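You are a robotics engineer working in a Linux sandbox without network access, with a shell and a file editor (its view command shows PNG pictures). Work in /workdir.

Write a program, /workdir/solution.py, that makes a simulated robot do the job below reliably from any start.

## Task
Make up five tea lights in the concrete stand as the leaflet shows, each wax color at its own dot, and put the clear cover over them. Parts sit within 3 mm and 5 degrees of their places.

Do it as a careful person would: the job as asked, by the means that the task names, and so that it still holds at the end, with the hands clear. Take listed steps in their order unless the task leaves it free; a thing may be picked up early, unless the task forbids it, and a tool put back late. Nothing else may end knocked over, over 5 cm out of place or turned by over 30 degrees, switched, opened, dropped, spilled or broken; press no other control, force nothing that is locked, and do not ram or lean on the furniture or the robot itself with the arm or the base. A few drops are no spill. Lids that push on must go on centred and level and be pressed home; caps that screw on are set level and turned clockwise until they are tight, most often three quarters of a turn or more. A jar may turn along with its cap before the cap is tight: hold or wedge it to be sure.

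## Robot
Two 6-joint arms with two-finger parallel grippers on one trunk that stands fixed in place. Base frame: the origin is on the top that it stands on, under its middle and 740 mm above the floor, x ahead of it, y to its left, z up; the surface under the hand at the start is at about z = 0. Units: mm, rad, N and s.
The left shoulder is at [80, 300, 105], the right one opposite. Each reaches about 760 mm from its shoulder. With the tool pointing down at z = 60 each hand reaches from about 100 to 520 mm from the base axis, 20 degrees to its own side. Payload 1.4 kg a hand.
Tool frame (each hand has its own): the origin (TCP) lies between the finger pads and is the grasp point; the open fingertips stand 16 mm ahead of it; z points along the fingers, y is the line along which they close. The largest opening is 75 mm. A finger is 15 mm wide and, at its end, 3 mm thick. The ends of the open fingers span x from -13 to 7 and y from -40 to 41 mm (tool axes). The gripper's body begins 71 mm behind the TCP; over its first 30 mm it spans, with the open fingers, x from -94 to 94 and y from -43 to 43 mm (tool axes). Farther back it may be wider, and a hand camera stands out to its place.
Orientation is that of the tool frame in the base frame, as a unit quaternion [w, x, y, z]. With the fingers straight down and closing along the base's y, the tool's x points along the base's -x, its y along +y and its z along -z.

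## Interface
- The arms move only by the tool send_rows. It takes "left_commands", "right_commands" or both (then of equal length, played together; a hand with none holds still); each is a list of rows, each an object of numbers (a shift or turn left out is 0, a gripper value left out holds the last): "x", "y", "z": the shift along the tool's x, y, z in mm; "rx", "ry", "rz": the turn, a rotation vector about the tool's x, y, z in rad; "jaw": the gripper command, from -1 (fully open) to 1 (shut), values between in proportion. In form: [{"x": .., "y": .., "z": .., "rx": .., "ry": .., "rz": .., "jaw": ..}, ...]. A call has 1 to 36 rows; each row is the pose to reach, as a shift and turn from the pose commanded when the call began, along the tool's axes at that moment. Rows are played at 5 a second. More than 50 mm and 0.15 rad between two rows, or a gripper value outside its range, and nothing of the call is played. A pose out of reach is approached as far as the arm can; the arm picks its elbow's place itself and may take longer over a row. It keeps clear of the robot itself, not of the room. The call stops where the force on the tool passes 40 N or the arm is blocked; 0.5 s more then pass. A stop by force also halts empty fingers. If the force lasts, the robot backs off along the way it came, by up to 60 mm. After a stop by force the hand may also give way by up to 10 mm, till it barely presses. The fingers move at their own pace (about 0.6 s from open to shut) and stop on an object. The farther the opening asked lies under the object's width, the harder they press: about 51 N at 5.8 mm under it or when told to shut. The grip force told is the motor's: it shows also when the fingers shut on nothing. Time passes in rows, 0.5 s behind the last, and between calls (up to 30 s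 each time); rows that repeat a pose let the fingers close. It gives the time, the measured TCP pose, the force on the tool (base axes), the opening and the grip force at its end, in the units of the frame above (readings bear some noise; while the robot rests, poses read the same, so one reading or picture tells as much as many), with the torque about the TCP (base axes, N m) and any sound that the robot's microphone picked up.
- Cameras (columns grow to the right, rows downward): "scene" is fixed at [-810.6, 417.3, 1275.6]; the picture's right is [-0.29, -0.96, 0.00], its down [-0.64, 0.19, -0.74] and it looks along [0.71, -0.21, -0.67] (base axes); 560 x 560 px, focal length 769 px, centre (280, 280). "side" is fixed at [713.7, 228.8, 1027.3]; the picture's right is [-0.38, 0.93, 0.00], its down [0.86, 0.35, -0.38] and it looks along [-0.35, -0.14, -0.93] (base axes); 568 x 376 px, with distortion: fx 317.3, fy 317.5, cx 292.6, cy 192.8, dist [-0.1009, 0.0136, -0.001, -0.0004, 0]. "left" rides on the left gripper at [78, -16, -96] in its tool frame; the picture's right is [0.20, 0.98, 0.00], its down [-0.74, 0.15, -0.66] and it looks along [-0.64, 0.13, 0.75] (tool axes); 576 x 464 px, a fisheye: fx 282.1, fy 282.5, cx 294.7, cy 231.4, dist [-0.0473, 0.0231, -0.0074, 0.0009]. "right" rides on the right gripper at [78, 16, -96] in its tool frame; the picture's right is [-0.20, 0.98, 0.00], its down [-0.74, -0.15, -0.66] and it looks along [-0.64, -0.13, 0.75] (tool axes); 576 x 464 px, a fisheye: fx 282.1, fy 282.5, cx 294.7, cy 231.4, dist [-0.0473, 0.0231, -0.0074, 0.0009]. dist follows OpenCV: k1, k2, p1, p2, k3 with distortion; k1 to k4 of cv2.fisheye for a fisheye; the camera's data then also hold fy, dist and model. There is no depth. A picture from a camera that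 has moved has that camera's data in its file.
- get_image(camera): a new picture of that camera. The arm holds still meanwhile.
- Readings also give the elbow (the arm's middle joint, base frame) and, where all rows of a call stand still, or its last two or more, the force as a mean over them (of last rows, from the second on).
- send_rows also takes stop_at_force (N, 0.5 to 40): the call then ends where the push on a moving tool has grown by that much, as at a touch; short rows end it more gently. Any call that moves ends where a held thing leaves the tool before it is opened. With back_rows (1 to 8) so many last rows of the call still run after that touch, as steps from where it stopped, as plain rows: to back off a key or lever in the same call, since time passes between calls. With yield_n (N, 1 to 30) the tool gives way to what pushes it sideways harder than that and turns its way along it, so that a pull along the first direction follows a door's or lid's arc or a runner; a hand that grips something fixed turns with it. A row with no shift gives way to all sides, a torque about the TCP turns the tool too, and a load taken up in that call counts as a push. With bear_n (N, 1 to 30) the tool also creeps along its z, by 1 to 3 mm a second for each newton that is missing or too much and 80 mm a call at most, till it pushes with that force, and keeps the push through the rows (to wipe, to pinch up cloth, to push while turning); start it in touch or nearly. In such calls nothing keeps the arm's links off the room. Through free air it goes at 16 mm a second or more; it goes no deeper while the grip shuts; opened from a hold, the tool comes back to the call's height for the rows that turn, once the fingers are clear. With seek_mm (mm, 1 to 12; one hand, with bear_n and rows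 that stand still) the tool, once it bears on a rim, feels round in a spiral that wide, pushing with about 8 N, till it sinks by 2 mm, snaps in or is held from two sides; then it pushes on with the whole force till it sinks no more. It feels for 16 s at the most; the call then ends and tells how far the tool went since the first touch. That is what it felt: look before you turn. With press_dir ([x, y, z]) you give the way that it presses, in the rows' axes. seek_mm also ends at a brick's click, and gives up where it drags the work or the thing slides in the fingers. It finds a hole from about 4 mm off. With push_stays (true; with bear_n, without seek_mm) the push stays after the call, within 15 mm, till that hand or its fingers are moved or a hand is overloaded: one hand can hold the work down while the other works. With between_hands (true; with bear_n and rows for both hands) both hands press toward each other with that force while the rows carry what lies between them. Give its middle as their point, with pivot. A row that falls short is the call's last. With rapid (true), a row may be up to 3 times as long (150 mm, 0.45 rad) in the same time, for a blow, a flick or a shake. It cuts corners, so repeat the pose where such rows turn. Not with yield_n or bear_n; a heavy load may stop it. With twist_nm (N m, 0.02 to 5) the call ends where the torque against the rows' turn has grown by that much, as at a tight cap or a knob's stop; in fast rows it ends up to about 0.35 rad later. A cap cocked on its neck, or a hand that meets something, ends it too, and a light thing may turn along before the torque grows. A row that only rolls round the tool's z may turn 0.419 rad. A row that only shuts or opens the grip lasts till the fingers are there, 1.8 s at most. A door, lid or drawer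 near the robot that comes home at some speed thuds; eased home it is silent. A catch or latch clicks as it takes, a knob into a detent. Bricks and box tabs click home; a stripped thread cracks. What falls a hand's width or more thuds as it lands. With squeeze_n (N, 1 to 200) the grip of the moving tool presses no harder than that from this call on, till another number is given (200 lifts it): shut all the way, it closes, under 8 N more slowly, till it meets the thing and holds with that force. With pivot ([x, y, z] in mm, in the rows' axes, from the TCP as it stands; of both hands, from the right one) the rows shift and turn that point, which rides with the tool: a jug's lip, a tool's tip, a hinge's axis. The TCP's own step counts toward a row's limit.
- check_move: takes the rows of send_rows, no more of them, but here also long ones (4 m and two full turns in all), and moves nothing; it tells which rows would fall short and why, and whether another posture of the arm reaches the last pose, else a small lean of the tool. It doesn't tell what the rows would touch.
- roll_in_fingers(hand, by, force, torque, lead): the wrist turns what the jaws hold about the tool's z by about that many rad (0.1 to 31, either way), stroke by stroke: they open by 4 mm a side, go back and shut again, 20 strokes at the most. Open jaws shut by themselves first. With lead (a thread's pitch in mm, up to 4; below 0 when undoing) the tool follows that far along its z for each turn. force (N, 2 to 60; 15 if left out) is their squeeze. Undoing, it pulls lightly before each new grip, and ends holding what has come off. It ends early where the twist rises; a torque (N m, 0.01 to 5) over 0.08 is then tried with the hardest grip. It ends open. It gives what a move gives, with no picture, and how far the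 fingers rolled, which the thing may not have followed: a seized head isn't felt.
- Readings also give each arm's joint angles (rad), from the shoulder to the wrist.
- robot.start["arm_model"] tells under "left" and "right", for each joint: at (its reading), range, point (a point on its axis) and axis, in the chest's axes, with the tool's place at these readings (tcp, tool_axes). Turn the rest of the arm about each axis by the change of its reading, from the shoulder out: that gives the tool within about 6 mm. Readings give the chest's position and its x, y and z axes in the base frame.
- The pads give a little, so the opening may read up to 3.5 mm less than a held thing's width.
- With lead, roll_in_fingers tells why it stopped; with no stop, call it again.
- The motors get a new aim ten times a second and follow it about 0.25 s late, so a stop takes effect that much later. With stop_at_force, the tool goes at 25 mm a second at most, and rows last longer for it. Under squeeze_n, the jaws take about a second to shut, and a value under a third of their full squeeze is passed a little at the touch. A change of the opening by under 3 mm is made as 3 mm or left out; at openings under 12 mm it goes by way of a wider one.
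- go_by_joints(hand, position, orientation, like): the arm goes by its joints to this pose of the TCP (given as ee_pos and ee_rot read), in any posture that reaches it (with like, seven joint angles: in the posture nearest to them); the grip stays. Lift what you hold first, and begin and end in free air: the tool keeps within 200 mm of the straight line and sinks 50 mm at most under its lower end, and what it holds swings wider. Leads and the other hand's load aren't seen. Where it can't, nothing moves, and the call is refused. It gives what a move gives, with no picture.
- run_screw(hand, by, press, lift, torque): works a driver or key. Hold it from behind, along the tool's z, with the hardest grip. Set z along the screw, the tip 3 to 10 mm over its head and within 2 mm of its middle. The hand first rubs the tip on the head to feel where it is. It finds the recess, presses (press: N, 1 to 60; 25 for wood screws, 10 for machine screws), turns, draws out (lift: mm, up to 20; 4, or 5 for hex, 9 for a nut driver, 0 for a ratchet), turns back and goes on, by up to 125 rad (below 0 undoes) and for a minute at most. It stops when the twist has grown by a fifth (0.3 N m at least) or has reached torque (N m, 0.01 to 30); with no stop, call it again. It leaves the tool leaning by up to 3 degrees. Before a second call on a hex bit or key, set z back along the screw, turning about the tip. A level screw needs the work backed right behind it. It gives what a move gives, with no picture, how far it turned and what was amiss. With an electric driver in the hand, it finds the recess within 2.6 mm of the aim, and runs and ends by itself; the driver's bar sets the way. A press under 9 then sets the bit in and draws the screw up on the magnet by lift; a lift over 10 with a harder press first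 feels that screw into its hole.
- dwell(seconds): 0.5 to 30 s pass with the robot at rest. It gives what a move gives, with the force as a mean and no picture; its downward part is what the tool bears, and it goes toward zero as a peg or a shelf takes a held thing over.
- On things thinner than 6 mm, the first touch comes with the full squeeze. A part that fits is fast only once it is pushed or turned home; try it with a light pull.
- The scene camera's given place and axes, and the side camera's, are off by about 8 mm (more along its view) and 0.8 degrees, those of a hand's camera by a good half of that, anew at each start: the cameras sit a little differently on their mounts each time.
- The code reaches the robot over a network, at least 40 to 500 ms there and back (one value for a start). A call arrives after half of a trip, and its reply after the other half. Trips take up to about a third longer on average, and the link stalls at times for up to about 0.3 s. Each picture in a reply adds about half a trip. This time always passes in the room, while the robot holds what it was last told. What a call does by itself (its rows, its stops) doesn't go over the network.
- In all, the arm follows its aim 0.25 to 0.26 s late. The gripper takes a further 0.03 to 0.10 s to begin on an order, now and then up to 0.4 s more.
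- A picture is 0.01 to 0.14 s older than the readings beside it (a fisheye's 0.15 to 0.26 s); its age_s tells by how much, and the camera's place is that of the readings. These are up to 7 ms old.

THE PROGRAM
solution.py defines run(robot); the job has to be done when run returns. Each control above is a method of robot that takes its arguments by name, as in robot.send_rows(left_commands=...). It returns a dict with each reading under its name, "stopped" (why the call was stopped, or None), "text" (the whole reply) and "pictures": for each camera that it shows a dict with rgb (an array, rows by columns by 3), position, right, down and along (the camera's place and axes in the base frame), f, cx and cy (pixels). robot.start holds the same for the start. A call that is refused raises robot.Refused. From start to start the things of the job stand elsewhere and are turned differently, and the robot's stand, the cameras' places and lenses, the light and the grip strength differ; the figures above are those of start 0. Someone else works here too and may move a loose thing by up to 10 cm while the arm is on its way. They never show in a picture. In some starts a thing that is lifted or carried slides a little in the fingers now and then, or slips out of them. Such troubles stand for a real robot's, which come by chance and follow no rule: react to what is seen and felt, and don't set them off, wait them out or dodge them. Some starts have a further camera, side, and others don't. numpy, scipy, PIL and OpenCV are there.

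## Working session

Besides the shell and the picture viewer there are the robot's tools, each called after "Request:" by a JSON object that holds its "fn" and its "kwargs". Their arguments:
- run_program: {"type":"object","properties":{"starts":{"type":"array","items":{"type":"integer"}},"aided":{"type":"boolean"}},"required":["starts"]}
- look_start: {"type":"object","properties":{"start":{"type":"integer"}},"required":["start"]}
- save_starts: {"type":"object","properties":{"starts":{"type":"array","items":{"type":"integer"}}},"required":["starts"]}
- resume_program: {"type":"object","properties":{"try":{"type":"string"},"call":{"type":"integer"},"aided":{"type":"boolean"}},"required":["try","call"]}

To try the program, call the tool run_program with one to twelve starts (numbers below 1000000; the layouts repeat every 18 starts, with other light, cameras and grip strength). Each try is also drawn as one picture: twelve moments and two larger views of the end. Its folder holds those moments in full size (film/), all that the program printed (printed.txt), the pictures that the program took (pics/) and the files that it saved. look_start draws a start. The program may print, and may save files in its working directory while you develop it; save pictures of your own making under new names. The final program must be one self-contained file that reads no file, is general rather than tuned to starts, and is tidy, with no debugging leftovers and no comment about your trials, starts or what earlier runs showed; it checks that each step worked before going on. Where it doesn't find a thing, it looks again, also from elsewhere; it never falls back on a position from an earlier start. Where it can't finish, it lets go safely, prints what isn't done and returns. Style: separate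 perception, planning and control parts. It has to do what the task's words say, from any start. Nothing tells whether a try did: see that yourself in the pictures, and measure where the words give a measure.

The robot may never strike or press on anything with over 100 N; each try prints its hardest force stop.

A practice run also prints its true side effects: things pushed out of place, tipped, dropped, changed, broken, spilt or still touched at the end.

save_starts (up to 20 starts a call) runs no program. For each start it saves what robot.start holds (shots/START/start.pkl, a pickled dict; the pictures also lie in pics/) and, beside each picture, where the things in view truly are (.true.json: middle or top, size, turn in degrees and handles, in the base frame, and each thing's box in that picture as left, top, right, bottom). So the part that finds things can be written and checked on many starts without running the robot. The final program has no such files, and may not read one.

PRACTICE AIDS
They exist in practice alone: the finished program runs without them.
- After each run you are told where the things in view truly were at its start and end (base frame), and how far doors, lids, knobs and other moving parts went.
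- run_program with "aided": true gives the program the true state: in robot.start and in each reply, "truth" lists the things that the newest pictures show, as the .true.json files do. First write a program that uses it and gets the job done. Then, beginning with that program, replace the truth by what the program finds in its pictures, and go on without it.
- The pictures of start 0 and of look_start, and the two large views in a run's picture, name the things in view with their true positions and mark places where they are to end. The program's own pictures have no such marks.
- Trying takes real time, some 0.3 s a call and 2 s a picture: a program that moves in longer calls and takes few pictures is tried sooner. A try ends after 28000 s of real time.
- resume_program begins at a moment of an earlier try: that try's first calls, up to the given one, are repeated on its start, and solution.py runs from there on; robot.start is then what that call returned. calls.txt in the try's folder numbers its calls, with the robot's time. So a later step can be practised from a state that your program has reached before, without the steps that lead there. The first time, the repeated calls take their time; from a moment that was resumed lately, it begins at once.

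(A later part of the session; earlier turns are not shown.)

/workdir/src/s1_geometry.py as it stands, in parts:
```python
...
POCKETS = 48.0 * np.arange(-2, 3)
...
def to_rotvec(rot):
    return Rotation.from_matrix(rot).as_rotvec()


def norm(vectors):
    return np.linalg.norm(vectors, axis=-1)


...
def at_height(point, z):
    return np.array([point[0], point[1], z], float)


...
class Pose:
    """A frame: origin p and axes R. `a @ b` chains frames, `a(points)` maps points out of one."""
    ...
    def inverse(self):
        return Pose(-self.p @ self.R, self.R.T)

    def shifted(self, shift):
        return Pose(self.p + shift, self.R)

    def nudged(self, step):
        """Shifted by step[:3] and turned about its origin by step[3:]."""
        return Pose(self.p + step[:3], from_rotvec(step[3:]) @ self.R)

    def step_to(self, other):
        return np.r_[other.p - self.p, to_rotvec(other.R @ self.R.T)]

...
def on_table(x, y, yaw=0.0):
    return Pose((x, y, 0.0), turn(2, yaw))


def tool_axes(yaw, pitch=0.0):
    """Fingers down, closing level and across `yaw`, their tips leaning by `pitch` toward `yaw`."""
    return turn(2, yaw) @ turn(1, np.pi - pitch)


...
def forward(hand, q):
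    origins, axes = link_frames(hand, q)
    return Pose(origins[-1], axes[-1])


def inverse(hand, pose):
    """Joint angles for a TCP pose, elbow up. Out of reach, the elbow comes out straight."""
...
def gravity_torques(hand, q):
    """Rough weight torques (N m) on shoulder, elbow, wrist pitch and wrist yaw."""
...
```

```bash
cd /workdir && mkdir -p exp && cat > build.py <<'E'
"""build.py [extra files] : concatenates src modules (and experiment files) into solution.py"""
import sys, glob, re
args = sys.argv[1:]
out = 'solution.py'
if args and args[0] == '-o': out = args[1]; args = args[2:]
if args and args[0] == '--only': files = args[1:]
else: files = sorted(glob.glob('src/s*.py')) + args
parts = []
for f in files:
    text = ''.join(l for l in open(f) if not l.rstrip().endswith('# dev'))
    parts.append(text.strip('\n') + '\n')
open(out, 'w').write('\n\n'.join(parts))
print(out, sum(p.count('\n') for p in parts), 'lines')
E
cat > exp/mini.py <<'E'
import pickle
class Mini:
    def __init__(s, robot, hand, off, sag):
        s.robot, s.hand, s.off, s.sag = robot, hand, np.radians(off), np.radians(sag)
        s.r = robot.start; s.log = []; s.pics = []; s.truth = []
        s.aim = s.reading.shifted([0, 0, 10]); q = Rotation.from_matrix(s.aim.R).as_quat()
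        s.r = robot.go_by_joints(hand=hand, position=s.aim.p.tolist(), orientation=[float(q[3]), *map(float, q[:3])])
    @property
    def reading(s):
        q = s.r[s.hand + '_ee_rot']; return Pose(s.r[s.hand + '_ee_pos'], Rotation.from_quat([*q[1:], q[0]]).as_matrix())
    def err(s, q): return s.off + np.r_[0, s.sag * gravity_torques(s.hand, q), 0]
    @property
    def tool(s):
        q = inverse(s.hand, s.reading); return forward(s.hand, q + s.err(q))
    def toread(s, T):
        q = inverse(s.hand, T); return forward(s.hand, q - s.err(q - s.err(q)))
    def play(s, aims, jaw=None, **k):
        for i in range(0, len(aims), 36):
            rows = []
            for a in aims[i:i + 36]:
                d = s.aim.inverse() @ a; row = dict(zip(('x', 'y', 'z', 'rx', 'ry', 'rz'), map(float, np.r_[d.p, to_rotvec(d.R)])))
                if jaw is not None: row['jaw'] = jaw
                rows.append(row)
            s.r = s.robot.send_rows(**{s.hand + '_commands': rows}, **k); s.aim = a
            s.log.append((a.p, a.R, k, jaw, {n: v for n, v in s.r.items() if n.startswith(s.hand) or n in ('stopped', 'clock')}))
            if s.r['stopped']: s.aim = s.reading; break
        return s.r
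    def go(s, T, step=30, opening=None, **k):
        a = s.toread(T); d = s.aim.step_to(a); n = int(max(norm(d[:3]) / step, norm(d[3:]) / .12)) + 1
        return s.play([s.aim.nudged(d * (i + 1) / n) for i in range(n)] + [a], None if opening is None else 1 - opening / 37.5, **k)
    def settle(s, T, tol=.35, n=6):
        a = s.toread(T)
        for i in range(n):
            d = s.reading.step_to(a)
            if norm(d[:3]) < tol and norm(d[3:]) < .006: break
            s.play([s.aim.nudged(d * np.array([.8] * 3 + [.5] * 3))] * 2)
        return i
    def rel(s, v, step=5, **k):
        n = int(norm(np.array(v, float)) / step) + 1
        return s.play([s.aim.shifted(np.array(v) * (i + 1) / n) for i in range(n)], **k)
    def jaw(s, opening, n=3, **k): return s.play([s.aim] * n, 1 - opening / 37.5, **k)
    def look(s, tag=''):
        im = s.robot.get_image(camera=s.hand); s.truth = im.get('truth', [])
        s.pics.append(dict(tag=tag, r={n: v for n, v in s.r.items() if n not in ('truth', 'pictures')}, pic=im['pictures'][s.hand], truth=s.truth)); return s.truth
    def near(s, key, p):
        c = [t for t in s.truth if key in t['name']]
        return min(c, key=lambda t: norm(np.array(t['centre'][:2]) - p[:2])) if c else None
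    def say(s, tag, key=None):
        t = s.near(key, s.tool.p) if key else None
        print(tag, 'tcp', s.tool.p.round(1), 'op', s.r[s.hand + '_opening'], 'gf', s.r[s.hand + '_gripper_force'], 'F', s.r[s.hand + '_wrist_force'], s.r['stopped'] or '', (t['centre'], t['tilt']) if t else '')
    def save(s): pickle.dump((s.log, s.pics), open('log.pkl', 'wb'))
E
cat > exp/e1.py <<'E'
def run(robot):
    m = Mini(robot, 'left', [.25, -.77, .31, -.07, -.57, -.78], [.04, 0, 1.35, 1.39])
    st = on_table(389, 176, np.radians(-136)); R = tool_axes(np.radians(-136 + 180))
    def P(p, z): return Pose(at_height(p, z), R)
    def pick(key, p, z, op, sq):
        m.go(P(m.tool.p, 90)); m.go(P(p, 90), opening=op); m.go(P(p, z + 25)); m.settle(P(p, z + 25)); m.look('pre ' + key); m.go(P(p, z), 8); m.settle(P(p, z)); m.look('at ' + key); m.say('at', key)
        m.jaw(0, 6, squeeze_n=sq); m.look('grip ' + key); m.say('grip', key); m.go(P(p, 85), 15); m.look('lift ' + key); m.say('lift', key)
    def over(key, goal, z):
        T = P(goal, 85); m.go(T); T = P(goal, z); m.go(T, 10)
        for i in range(3):
            m.settle(T); m.look('over ' + key); t = m.near(key, m.tool.p); m.say('over', key)
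            e = np.array(goal[:2]) - t['centre'][:2]
            if np.abs(e).max() < .6: break
            T = T.shifted(np.r_[e, 0])
        return T
    try:
        for k, p, off in ((1, (339, 343), 0), (2, (416, 311), 1.5), (3, (440, 501), 3)):
            pick('cup', p, 27, 60, 8); goal = st([POCKETS[k], 0, 0]) + [off, 0, 0]; print('goal', goal.round(1))
            T = over('cup', goal, 27 + 22); m.go(P(T.p, 27 + 12), 3); m.look('down cup'); m.say('down', 'cup'); m.jaw(52); m.look('open cup'); m.say('open', 'cup'); m.go(P(T.p, 85), 15); m.look('done cup'); m.say('done', 'cup')
        for k, p, off in ((1, (336, 274), 0), (2, (281, 172), 2.0)):
            pick('wick', p, 40, 30, 8); goal = st([POCKETS[k], 0, 0]) + [off, 0, 0]; print('goal', goal.round(1))
            T = over('wick', goal, 40 + 20); m.go(P(T.p, 40 + 12), 3); m.look('down wick'); m.say('down', 'wick'); m.jaw(20); m.look('open wick'); m.say('open', 'wick'); m.go(P(T.p, 85), 10); m.look('done wick'); m.say('done', 'wick')
        for k, p in ((1, (217, 245)), (2, (198, 86))):
            goal = np.array(m.near('wick', st([POCKETS[k], 0, 0]))['centre']); pick('wax', p, 28, 55, 8); print('goal', goal.round(1))
            T = over('wax', goal, 28 + 46)
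            for z in (41, 37, 33, 28, 23):
                m.go(P(T.p, 28 + z), 2); m.look('down wax'); m.say('down', 'wax'); m.say('   ', 'wick')
            m.jaw(46); m.look('open wax'); m.say('open', 'wax'); m.go(P(T.p, 95), 10); m.look('done wax'); m.say('done', 'wax'); m.say('   ', 'wick')
    finally: m.save()
E
python build.py --only src/s1_geometry.py exp/mini.py exp/e1.py
```

```text
solution.py 349 lines
```

Request:
{"fn": "run_program", "kwargs": {"starts": [2], "aided": true}}

```text
start 2: the program ran to its end; ended at 359 s after 349 calls; force stops 0; side effects: tea cup broken; tea cup broken; tea cup broken; picture: runs/006_start2/film.png
truly, at the start (base frame, mm): concrete tea light stand middle [389.0, 176.0, 9.0], turned -136.0 degrees; tea light cup middle [640.0, 392.0, 11.0], turned -82.0 degrees; tea light cup middle [339.0, 343.0, 11.0], turned 24.0 degrees; tea light cup middle [686.0, 288.0, 11.0], turned -132.0 degrees; tea light cup middle [416.0, 311.0, 11.0], turned -20.0 degrees; tea light cup middle [440.0, 501.0, 11.0], turned -42.0 degrees; tea light wick middle [336.0, 274.0, 16.0], turned 134.0 degrees; tea light wick middle [605.0, 196.0, 16.0], turned 3.0 degrees; tea light wick middle [281.0, 172.0, 16.0], turned 179.0 degrees; tea light wick middle [252.0, 298.0, 16.0], turned 3.0 degrees; tea light wick middle [184.0, 9.0, 16.0], turned -173.0 degrees; pink wax blank middle [217.0, 245.0, 10.0], turned 141.0 degrees; yellow wax blank middle [198.0, 86.0, 10.0], turned -162.0 degrees; green wax blank middle [295.0, -76.0, 10.0], turned 136.0 degrees; blue wax blank middle [250.0, -31.0, 10.0], turned 153.0 degrees; purple wax blank middle [168.0, -116.0, 10.0], turned 40.0 degrees
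truly, at the end (base frame, mm): concrete tea light stand middle [389.0, 176.0, 9.0], turned -136.0 degrees; tea light cup middle [640.0, 392.0, 11.0], turned -82.0 degrees; tea light cup middle [423.0, 209.0, 21.0], turned 25.0 degrees; tea light cup middle [686.0, 288.0, 11.0], turned -132.0 degrees; tea light cup middle [390.0, 175.0, 21.0], turned -20.0 degrees; tea light cup middle [357.0, 141.0, 21.0], turned -36.0 degrees; tea light wick middle [423.0, 208.0, 28.0], turned 134.0 degrees; tea light wick middle [605.0, 196.0, 16.0], turned 3.0 degrees; tea light wick middle [252.0, 298.0, 16.0], turned 3.0 degrees; tea light wick middle [184.0, 9.0, 16.0], turned -173.0 degrees; pink wax blank middle [423.0, 209.0, 39.0], turned 148.0 degrees; yellow wax blank middle [387.0, 167.0, 42.0], turned -161.0 degrees; green wax blank middle [295.0, -76.0, 10.0], turned 136.0 degrees; blue wax blank middle [250.0, -31.0, 10.0], turned 153.0 degrees; purple wax blank middle [168.0, -116.0, 10.0], turned 40.0 degrees; clear dust cover middle [461.0, 120.0, 21.0], turned -133.0 degrees
1 gf 11.1 F [1.0, 0.5, 1.1]  ([422.0, 204.0, 42.0], 0)
    tcp [421.9 205.3  60.1] op 35.1 gf 11.1 F [1.0, 0.5, 1.1]  ([422.0, 206.0, 28.0], 4)
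down tcp [422.1 205.6  59.2] op 35.1 gf 11.3 F [6.5, -0.4, 7.6]  ([422.0, 204.0, 42.0], 0)
    tcp [422.1 205.6  59.2] op 35.1 gf 11.3 F [6.5, -0.4, 7.6]  ([422.0, 206.0, 29.0], 5)
down tcp [422.  205.2  58.9] op 35.1 gf 11.6 F [2.4, 1.6, 5.9]  ([422.0, 204.0, 41.0], 1)
    tcp [422.  205.2  58.9] op 35.1 gf 11.6 F [2.4, 1.6, 5.9]  ([422.0, 206.0, 28.0], 4)
open tcp [421.4 205.7  59.5] op 46.1 gf 0.0 F [-2.1, 1.1, -0.5]  ([423.0, 209.0, 39.0], 23)
done tcp [422.6 204.7  90.2] op 46.1 gf 0.0 F [-1.7, -0.6, -0.1]  ([423.0, 209.0, 39.0], 23)
    tcp [422.6 204.7  90.2] op 46.1 gf 0.0 F [-1.7, -0.6, -0.1]  ([423.0, 208.0, 28.0], 3)
at tcp [198.2  85.8  28.4] op 55.1 gf 0.1 F [1.0, -1.2, -0.2]  ([198.0, 86.0, 10.0], 0)
grip tcp [198.2  86.3  28.5] op 35.4 gf 7.4 F [0.2, 0.8, 0.1]  ([198.0, 87.0, 10.0], 0)
lift tcp [195.3  80.3  79.6] op 35.4 gf 7.1 F [-0.2, 1.6, -0.9]  ([195.0, 80.0, 61.0], 0)
goal [390. 173.  28.]
over tcp [389.9 173.2  73.8] op 35.4 gf 7.5 F [-1.3, 0.7, -1.9]  ([389.0, 170.0, 57.0], 1)
over tcp [390.7 176.8  73.5] op 35.4 gf 7.5 F [1.8, -0.6, 0.0]  ([389.0, 173.0, 57.0], 1)
over tcp [392.7 176.   73.6] op 35.4 gf 7.1 F [1.5, -0.2, 0.4]  ([392.0, 173.0, 57.0], 1)
down tcp [389.2 169.5  66.7] op 35.4 gf 7.7 F [0.6, 0.2, 0.5]  ([388.0, 168.0, 50.0], 1)
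    tcp [389.2 169.5  66.7] op 35.4 gf 7.7 F [0.6, 0.2, 0.5]  ([423.0, 208.0, 28.0], 3)
down tcp [388.8 169.4  63.1] op 35.4 gf 6.8 F [3.9, -0.2, 2.3]  ([388.0, 168.0, 46.0], 1)
    tcp [388.8 169.4  63.1] op 35.4 gf 6.8 F [3.9, -0.2, 2.3]  ([423.0, 208.0, 28.0], 3)
down tcp [388.3 169.5  59.2] op 35.4 gf 7.8 F [1.1, 0.0, 0.6]  ([387.0, 168.0, 43.0], 1)
    tcp [388.3 169.5  59.2] op 35.4 gf 7.8 F [1.1, 0.0, 0.6]  ([423.0, 208.0, 28.0], 3)
down tcp [389.  169.3  57.9] op 35.4 gf 7.3 F [2.9, 0.2, 2.6]  ([388.0, 167.0, 42.0], 1)
    tcp [389.  169.3  57.9] op 35.4 gf 7.3 F [2.9, 0.2, 2.6]  ([423.0, 208.0, 28.0], 3)
down tcp [388.8 169.3  57.6] op 35.4 gf 7.7 F [2.4, -0.6, 5.6]  ([388.0, 167.0, 42.0], 1)
    tcp [388.8 169.3  57.6] op 35.4 gf 7.7 F [2.4, -0.6, 5.6]  ([423.0, 208.0, 28.0], 3)
open tcp [388.  169.7  58.3] op 46.4 gf 0.0 F [-0.3, 0.7, -0.2]  ([387.0, 167.0, 42.0], 0)
done tcp [388.2 169.4  88.2] op 46.4 gf 0.0 F [0.6, -0.2, -1.1]  ([387.0, 167.0, 42.0], 0)
    tcp [388.2 169.4  88.2] op 46.4 gf 0.0 F [0.6, -0.2, -1.1]  ([423.0, 208.0, 28.0], 3)
```

```bash
cd /workdir && head -75 runs/006_start2/printed.txt | cut -c1-150
```

```text
at tcp [339.5 342.9  26.5] op 60.0 gf 0.0 F [-2.9, 0.0, -0.3]  ([339.0, 343.0, 11.0], 0)
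grip tcp [339.3 342.3  27. ] op 35.4 gf 5.3 F [-0.8, -0.4, 0.0]  ([341.0, 341.0, 11.0], 0)
lift tcp [340.3 342.7  83.4] op 35.4 gf 5.2 F [3.5, 1.0, -0.3]  ([343.0, 341.0, 67.0], 0)
goal [423.5 209.3   0. ]
over tcp [423.7 210.   49. ] op 35.4 gf 5.0 F [-0.7, 0.3, 0.3]  ([425.0, 209.0, 33.0], 1)
over tcp [422.  209.6  49.5] op 35.4 gf 5.1 F [-0.1, 0.5, -0.5]  ([423.0, 208.0, 33.0], 1)
over tcp [422.1 210.9  49.9] op 35.4 gf 4.8 F [-2.5, 0.2, -0.9]  ([423.0, 209.0, 34.0], 1)
down tcp [422.5 210.3  40.7] op 35.4 gf 5.0 F [0.7, 0.5, 0.8]  ([424.0, 209.0, 25.0], 1)
open tcp [421.9 210.4  39.9] op 51.6 gf 0.1 F [-2.2, 0.7, 0.1]  ([424.0, 209.0, 21.0], 0)
done tcp [421.2 209.9  80.5] op 51.6 gf 0.0 F [-0.1, 0.2, -1.2]  ([424.0, 209.0, 21.0], 0)
at tcp [416.3 311.1  27.9] op 59.4 gf 0.1 F [-1.2, -0.5, 0.0]  ([416.0, 311.0, 11.0], 0)
grip tcp [416.5 311.   27.9] op 33.9 gf 5.1 F [-0.7, -0.3, -0.1]  ([418.0, 309.0, 11.0], 0)
lift tcp [415.3 310.7  80.6] op 33.9 gf 5.6 F [0.5, -0.9, -0.3]  ([417.0, 309.0, 63.0], 0)
goal [390.5 176.    0. ]
over tcp [390.7 175.6  47.6] op 33.9 gf 5.4 F [2.3, -0.3, 0.7]  ([392.0, 176.0, 30.0], 1)
over tcp [389.5 175.8  49.2] op 33.9 gf 6.0 F [1.6, -0.5, 0.1]  ([391.0, 176.0, 32.0], 1)
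down tcp [388.9 175.9  42.9] op 33.9 gf 5.8 F [0.1, 0.1, 1.8]  ([390.0, 176.0, 26.0], 1)
open tcp [388.7 175.7  42.7] op 51.9 gf 0.0 F [-1.3, 0.5, 1.3]  ([390.0, 176.0, 21.0], 0)
done tcp [388.8 175.8  81. ] op 51.9 gf 0.1 F [0.7, 0.1, -1.4]  ([390.0, 176.0, 21.0], 0)
at tcp [440.2 500.7  26.3] op 60.0 gf 0.1 F [-2.2, -2.3, -0.3]  ([440.0, 501.0, 11.0], 0)
grip tcp [439.  501.   25.5] op 32.2 gf 5.0 F [-0.5, -0.1, 0.0]  ([443.0, 497.0, 11.0], 0)
lift tcp [437.6 497.1  84.1] op 32.2 gf 4.6 F [-2.2, -1.3, -1.7]  ([441.0, 496.0, 70.0], 1)
goal [357.5 142.7   0. ]
over tcp [358.3 142.4  49.8] op 32.2 gf 4.8 F [1.7, 0.0, -0.2]  ([360.0, 143.0, 36.0], 2)
over tcp [354.3 142.4  49.5] op 32.2 gf 5.3 F [-1.1, 0.6, 0.0]  ([356.0, 143.0, 35.0], 1)
over tcp [357.  142.   49.2] op 32.2 gf 5.6 F [1.8, 0.0, -0.4]  ([358.0, 142.0, 35.0], 1)
down tcp [354.7 138.   41.4] op 32.2 gf 5.4 F [1.8, 1.3, 2.0]  ([357.0, 140.0, 27.0], 1)
open tcp [353.6 137.   38.5] op 52.2 gf 0.1 F [0.4, 0.3, 0.3]  ([357.0, 141.0, 21.0], 0)
done tcp [354.1 137.4  79.3] op 52.2 gf 0.0 F [-0.3, -0.1, -1.1]  ([357.0, 141.0, 21.0], 0)
at tcp [336.4 274.   39.3] op 31.0 gf 0.1 F [1.4, -0.2, 0.4]  ([336.0, 274.0, 16.0], 0)
grip tcp [335.6 273.9  39.7] op 1.4 gf 7.5 F [-1.3, -0.5, -0.4]  ([336.0, 273.0, 16.0], 0)
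lift tcp [333.4 267.8  80.2] op 1.4 gf 7.5 F [-0.8, 0.7, -2.6]  ([335.0, 267.0, 56.0], 0)
goal [423.5 209.3   0. ]
over tcp [423.5 209.3  60. ] op 1.4 gf 7.7 F [-2.5, 0.3, -0.2]  ([424.0, 207.0, 36.0], 1)
over tcp [423.  211.6  60.2] op 1.4 gf 7.3 F [-1.9, 0.8, -1.0]  ([424.0, 210.0, 37.0], 1)
over tcp [422.7 210.7  59.8] op 1.4 gf 7.5 F [1.4, -0.4, 0.2]  ([423.0, 210.0, 36.0], 1)
down tcp [421.8 205.9  52.2] op 1.2 gf 7.4 F [0.8, -0.2, 0.8]  ([423.0, 206.0, 29.0], 1)
open tcp [420.6 205.1  50.2] op 20.3 gf 0.0 F [0.6, 0.2, 0.9]  ([423.0, 207.0, 28.0], 4)
done tcp [420.2 205.   79.4] op 20.3 gf 0.1 F [0.6, 0.5, -1.9]  ([423.0, 207.0, 28.0], 4)
at tcp [280.3 172.6  40.6] op 30.2 gf 0.1 F [-1.6, 0.2, -0.6]  ([281.0, 172.0, 16.0], 0)
grip tcp [281.4 172.1  41.1] op 1.2 gf 23.6 F [-1.5, 0.6, 0.3]  ([281.0, 171.0, 16.0], 1)
lift tcp [278.7 167.4  80.6] op 1.2 gf 23.8 F [0.8, 0.6, -1.6]  ([279.0, 167.0, 55.0], 1)
goal [391. 176.   0.]
over tcp [390.9 176.2  60. ] op 1.2 gf 22.7 F [-2.2, 0.2, -1.1]  ([390.0, 173.0, 35.0], 1)
over tcp [391.9 179.3  59.6] op 1.2 gf 24.1 F [-1.3, 0.9, -0.4]  ([391.0, 177.0, 34.0], 1)
over tcp [392.2 178.4  60.2] op 1.2 gf 23.1 F [2.3, 0.3, 1.0]  ([392.0, 177.0, 35.0], 1)
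down tcp [390.4 172.7  53.8] op 1.2 gf 24.0 F [-1.1, 0.0, 0.8]  ([390.0, 172.0, 29.0], 0)
open tcp [390.2 172.8  51.4] op 20.3 gf 0.0 F [0.4, 0.5, 1.1]  ([390.0, 173.0, 28.0], 6)
done tcp [389.5 172.   78.9] op 20.3 gf 0.1 F [-3.3, 1.2, -3.5]  ([390.0, 173.0, 28.0], 6)
at tcp [217.  245.   27.8] op 55.1 gf 0.0 F [-2.6, -0.6, -0.8]  ([217.0, 245.0, 10.0], 0)
grip tcp [217.7 245.1  28. ] op 35.1 gf 11.3 F [-0.1, 0.2, -0.5]  ([218.0, 244.0, 10.0], 0)
lift tcp [215.6 238.8  79.3] op 35.1 gf 10.8 F [0.1, 0.8, 0.3]  ([216.0, 238.0, 61.0], 0)
goal [423. 208.  28.]
over tcp [422.9 208.3  73.6] op 35.1 gf 11.0 F [-1.9, 0.5, -0.1]  ([423.0, 205.0, 56.0], 0)
over tcp [423.1 211.5  74.4] op 35.1 gf 11.6 F [-3.2, -0.3, -1.8]  ([423.0, 208.0, 56.0], 0)
down tcp [422.4 206.2  67.4] op 35.1 gf 11.4 F [1.0, -0.4, 1.3]  ([422.0, 205.0, 49.0], 0)
    tcp [422.4 206.2  67.4] op 35.1 gf 11.4 F [1.0, -0.4, 1.3]  ([423.0, 207.0, 28.0], 2)
down tcp [421.7 205.4  63.5] op 35.1 gf 10.9 F [0.9, -0.4, 0.8]  ([422.0, 204.0, 45.0], 0)
    tcp [421.7 205.4  63.5] op 35.1 gf 10.9 F [0.9, -0.4, 0.8]  ([422.0, 206.0, 28.0], 4)
down tcp [421.9 205.3  60.1] op 35.1 gf 11.1 F [1.0, 0.5, 1.1]  ([422.0, 204.0, 42.0], 0)
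    tcp [421.9 205.3  60.1] op 35.1 gf 11.1 F [1.0, 0.5, 1.1]  ([422.0, 206.0, 28.0], 4)
down tcp [422.1 205.6  59.2] op 35.1 gf 11.3 F [6.5, -0.4, 7.6]  ([422.0, 204.0, 42.0], 0)
    tcp [422.1 205.6  59.2] op 35.1 gf 11.3 F [6.5, -0.4, 7.6]  ([422.0, 206.0, 29.0], 5)
down tcp [422.  205.2  58.9] op 35.1 gf 11.6 F [2.4, 1.6, 5.9]  ([422.0, 204.0, 41.0], 1)
    tcp [422.  205.2  58.9] op 35.1 gf 11.6 F [2.4, 1.6, 5.9]  ([422.0, 206.0, 28.0], 4)
open tcp [421.4 205.7  59.5] op 46.1 gf 0.0 F [-2.1, 1.1, -0.5]  ([423.0, 209.0, 39.0], 23)
done tcp [422.6 204.7  90.2] op 46.1 gf 0.0 F [-1.7, -0.6, -0.1]  ([423.0, 209.0, 39.0], 23)
    tcp [422.6 204.7  90.2] op 46.1 gf 0.0 F [-1.7, -0.6, -0.1]  ([423.0, 208.0, 28.0], 3)
at tcp [198.2  85.8  28.4] op 55.1 gf 0.1 F [1.0, -1.2, -0.2]  ([198.0, 86.0, 10.0], 0)
grip tcp [198.2  86.3  28.5] op 35.4 gf 7.4 F [0.2, 0.8, 0.1]  ([198.0, 87.0, 10.0], 0)
lift tcp [195.3  80.3  79.6] op 35.4 gf 7.1 F [-0.2, 1.6, -0.9]  ([195.0, 80.0, 61.0], 0)
goal [390. 173.  28.]
over tcp [389.9 173.2  73.8] op 35.4 gf 7.5 F [-1.3, 0.7, -1.9]  ([389.0, 170.0, 57.0], 1)
over tcp [390.7 176.8  73.5] op 35.4 gf 7.5 F [1.8, -0.6, 0.0]  ([389.0, 173.0, 57.0], 1)
over tcp [392.7 176.   73.6] op 35.4 gf 7.1 F [1.5, -0.2, 0.4]  ([392.0, 173.0, 57.0], 1)
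```

View /workdir/runs/006_start2/film.png

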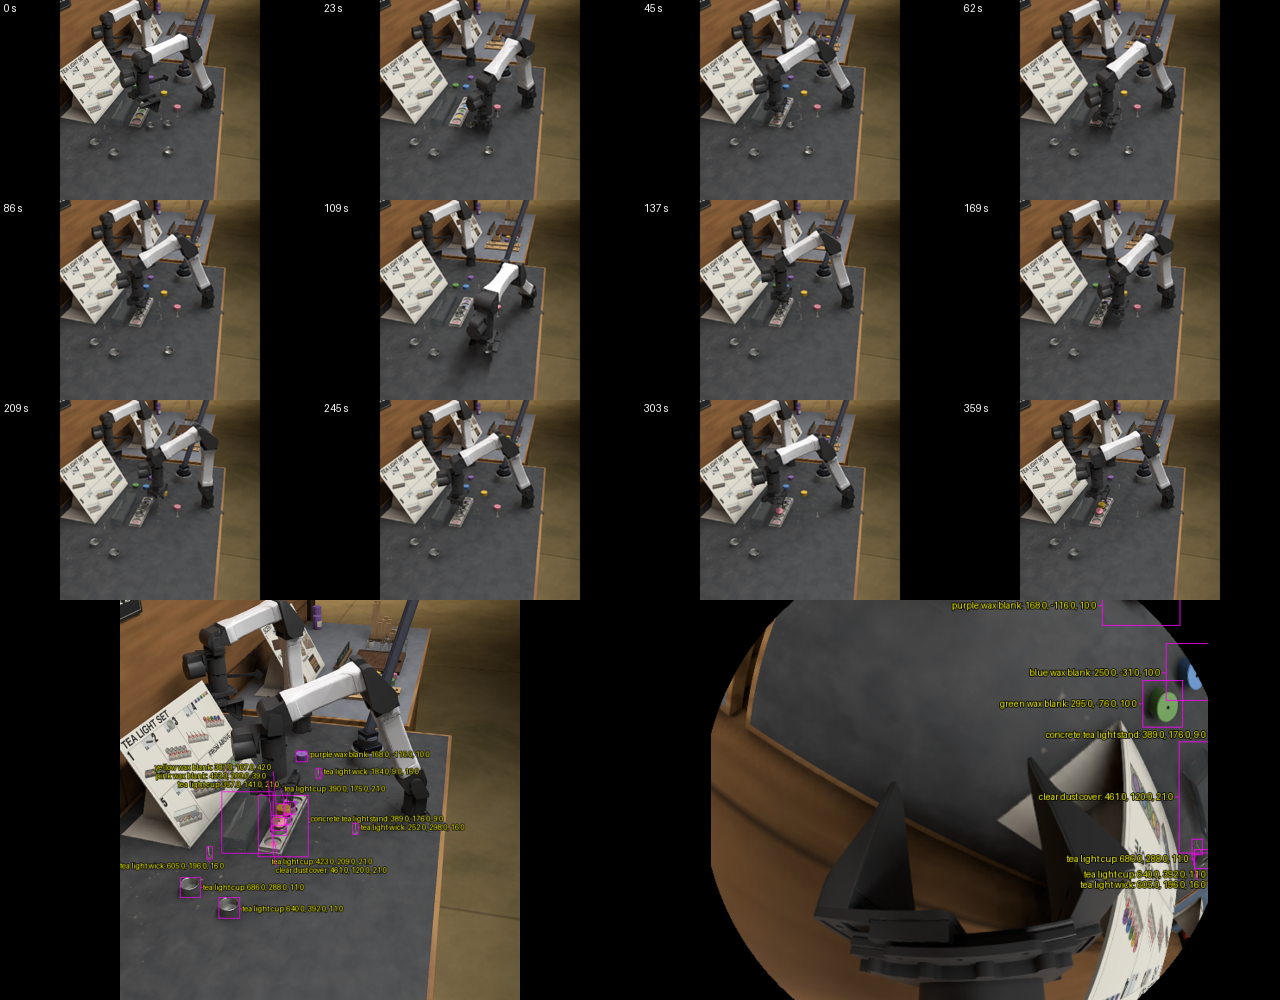

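```bash
cd /workdir && cat > crop.py <<'E'
import pickle,sys,cv2,numpy as np
log,pics=pickle.load(open(sys.argv[1],'rb'))
if len(sys.argv)==2: print([(i,p['tag']) for i,p in enumerate(pics)]); sys.exit()
x0,y0,x1,y1=map(int,sys.argv[2].split(',')); sc=float(sys.argv[3]); cols=int(sys.argv[4]); ims=[]
for i in map(int,sys.argv[5:]):
    im=cv2.resize(pics[i]['pic']['rgb'][y0:y1,x0:x1,::-1],None,fx=sc,fy=sc,interpolation=cv2.INTER_CUBIC); cv2.putText(im,f"{i} {pics[i]['tag']}",(3,14),0,.5,(0,255,255),1); ims.append(im)
while len(ims)%cols: ims.append(ims[0]*0)
cv2.imwrite('tmp/c.png',np.vstack([np.hstack(ims[i:i+cols]) for i in range(0,len(ims),cols)]))
E
python crop.py runs/006_start2/log.pkl; python crop.py runs/006_start2/log.pkl 200,110,400,290 2.2 3 0 1 2 6 8 9 33 34 39
```

```text
[(0, 'pre cup'), (1, 'at cup'), (2, 'grip cup'), (3, 'lift cup'), (4, 'over cup'), (5, 'over cup'), (6, 'over cup'), (7, 'down cup'), (8, 'open cup'), (9, 'done cup'), (10, 'pre cup'), (11, 'at cup'), (12, 'grip cup'), (13, 'lift cup'), (14, 'over cup'), (15, 'over cup'), (16, 'down cup'), (17, 'open cup'), (18, 'done cup'), (19, 'pre cup'), (20, 'at cup'), (21, 'grip cup'), (22, 'lift cup'), (23, 'over cup'), (24, 'over cup'), (25, 'over cup'), (26, 'down cup'), (27, 'open cup'), (28, 'done cup'), (29, 'pre wick'), (30, 'at wick'), (31, 'grip wick'), (32, 'lift wick'), (33, 'over wick'), (34, 'over wick'), (35, 'over wick'), (36, 'down wick'), (37, 'open wick'), (38, 'done wick'), (39, 'pre wick'), (40, 'at wick'), (41, 'grip wick'), (42, 'lift wick'), (43, 'over wick'), (44, 'over wick'), (45, 'over wick'), (46, 'down wick'), (47, 'open wick'), (48, 'done wick'), (49, 'pre wax'), (50, 'at wax'), (51, 'grip wax'), (52, 'lift wax'), (53, 'over wax'), (54, 'over wax'), (55, 'down wax'), (56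, 'down wax'), (57, 'down wax'), (58, 'down wax'), (59, 'down wax'), (60, 'open wax'), (61, 'done wax'), (62, 'pre wax'), (63, 'at wax'), (64, 'grip wax'), (65, 'lift wax'), (66, 'over wax'), (67, 'over wax'), (68, 'over wax'), (69, 'down wax'), (70, 'down wax'), (71, 'down wax'), (72, 'down wax'), (73, 'down wax'), (74, 'open wax'), (75, 'done wax')]
```

View /workdir/tmp/c.png

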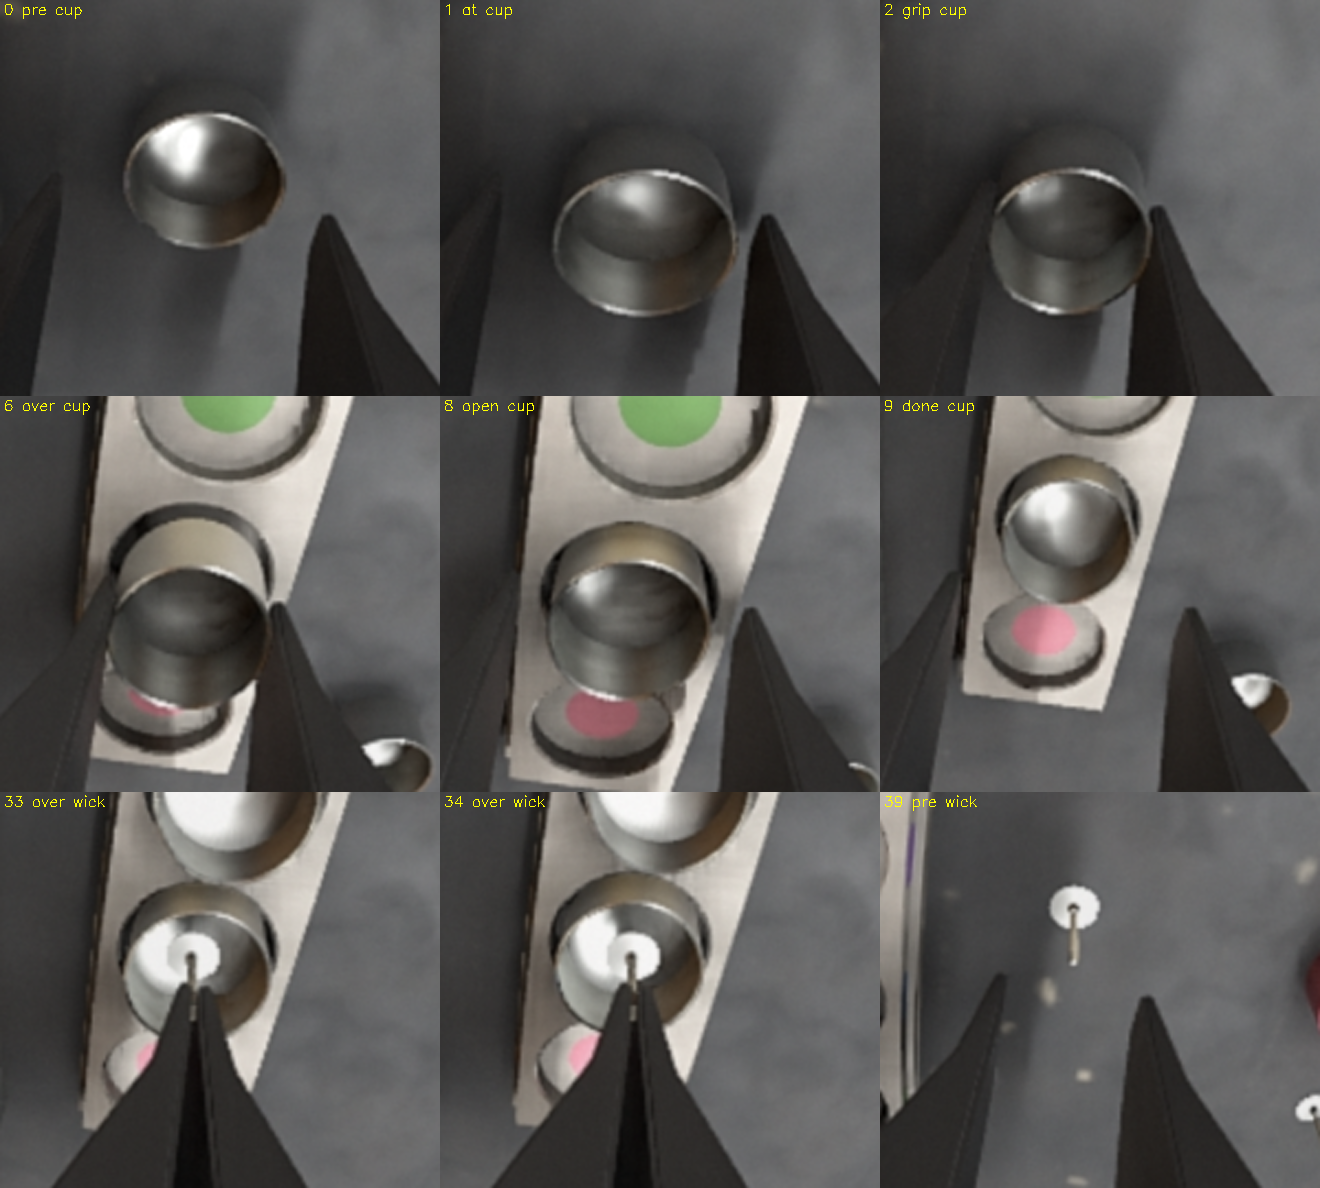

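```bash
cd /workdir && python crop.py runs/006_start2/log.pkl 220,100,370,260 2.9 3 37 38 48 51 53 55 21 28 61
```

```text
(no output)
```

View /workdir/tmp/c.png

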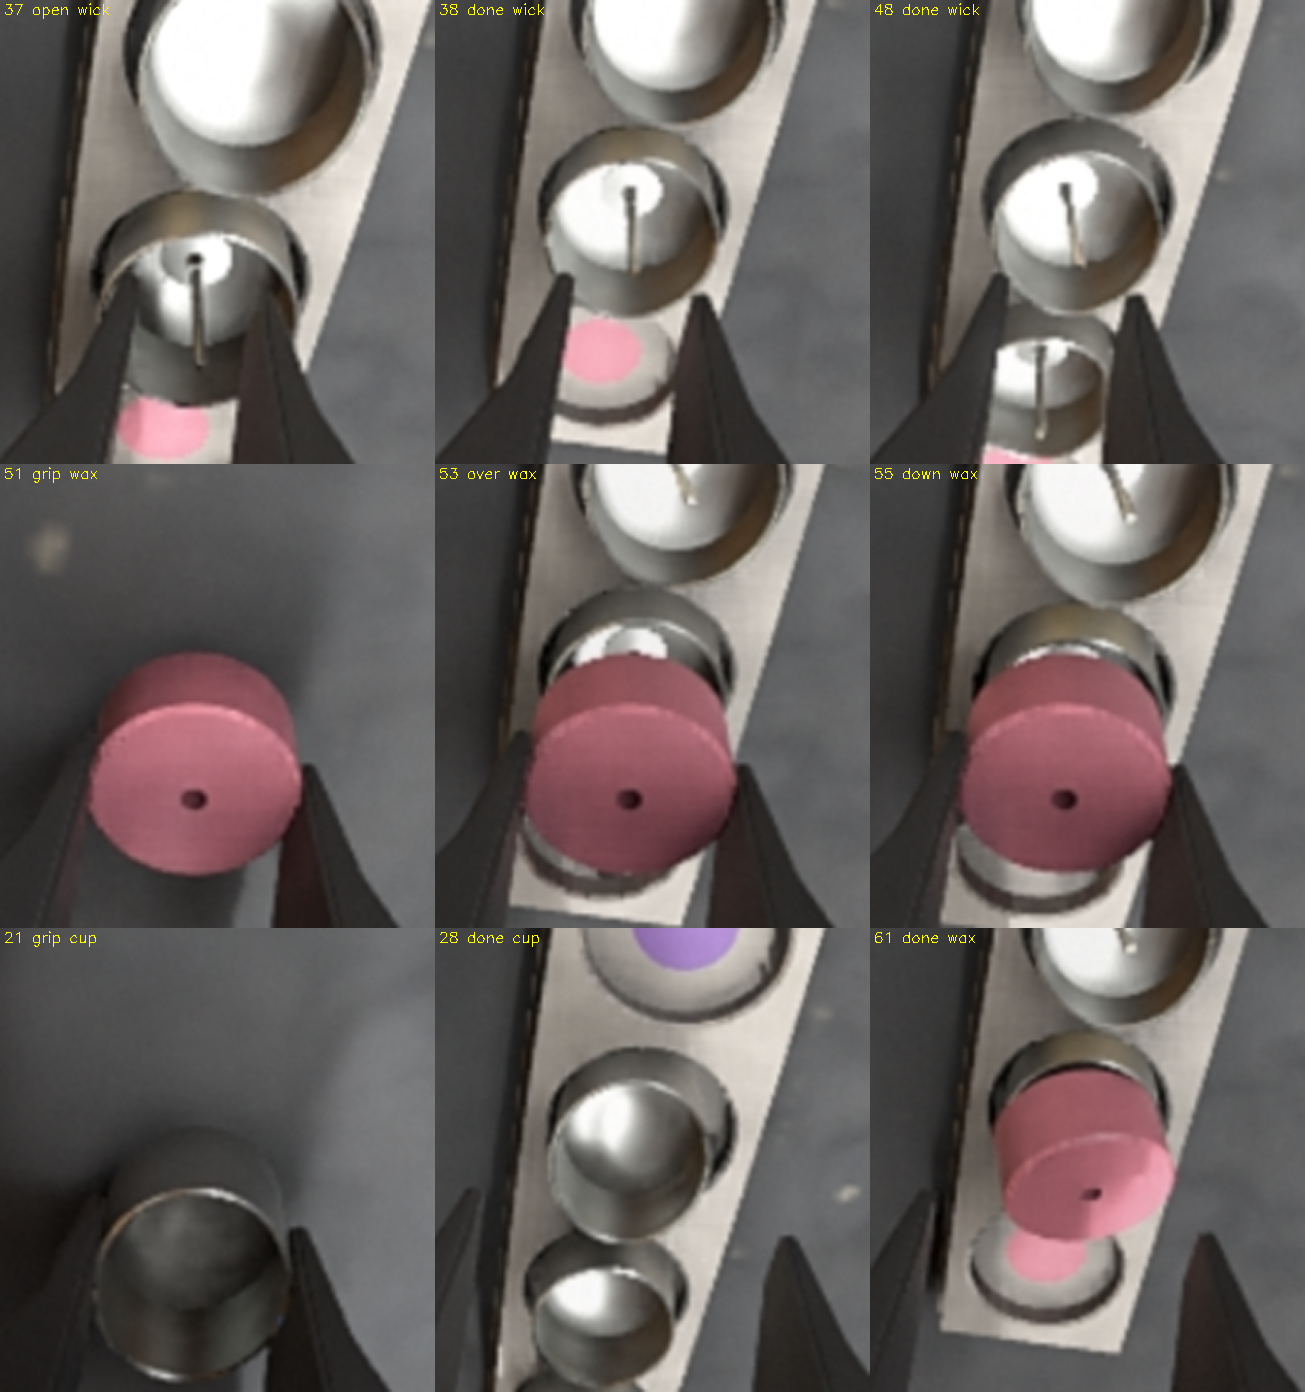

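```bash
cd /workdir && python - <<'E'
import re
s=open('exp/mini.py').read()
s=s.replace("a = s.toread(T); d = s.aim.step_to(a); n =","a = s.toread(T).nudged(s.bias); d = s.aim.step_to(a); n =")
s=s.replace("        return i\n","        s.bias = s.reading.step_to(s.aim)\n        return i\n")
s=s.replace("s.r = robot.start;","s.bias = np.zeros(6); s.r = robot.start;")
open('exp/mini.py','w').write(s)
E
cat > exp/e2.py <<'E'
def run(robot):
    nine = abs(robot.start['right_ee_pos'][0] - 306.6) < .3
    if nine: m = Mini(robot, 'left', [-.08, -.27, -1.17, .33, -.74, -1.58], [.02, .2, .81, .9])
    else: m = Mini(robot, 'left', [.25, -.77, .31, -.07, -.57, -.78], [.04, 0, 1.35, 1.39])
    R = tool_axes(np.radians(20))
    def P(p, z): return Pose(at_height(p, z), R)
    def ops(): return (m.r['left_opening'], m.r['left_gripper_force'])
    try:
        todo = [((305, 317), 'pos', 39), ((383, 404), 'pos', 38), ((403, 312), 'pos', 37)] if nine else [((339, 343), 'sq', 1), ((416, 311), 'sq', 2), ((440, 501), 'sq', 3.5)]
        for p, mode, v in todo:
            m.go(P(m.tool.p, 90)); m.go(P(p, 90), opening=52); m.go(P(p, 27), 10); m.settle(P(p, 27)); m.look('at'); m.say('at', 'cup')
            seq = []
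            if mode == 'sq':
                for i in range(8): m.jaw(0, 1 if i else 2, squeeze_n=v); seq.append((m.r['clock'],) + ops())
            else:
                for o in (46, 42.5, v, v, v): m.jaw(o, 2); seq.append((o,) + ops())
            print(mode, v, seq); m.look('grip'); m.say('grip', 'cup')
            m.go(P(p, 70), 10); m.go(P(np.array(p) + [-60, 0], 70), 30); m.go(P(p, 70), 30); m.look('lift'); m.say('lift', 'cup')
            m.go(P(p, 28), 8); m.jaw(52); m.go(P(p, 60)); m.look('done'); m.say('done', 'cup')
    finally: m.save()
E
python build.py --only src/s1_geometry.py exp/mini.py exp/e2.py
```

```text
solution.py 341 lines
```

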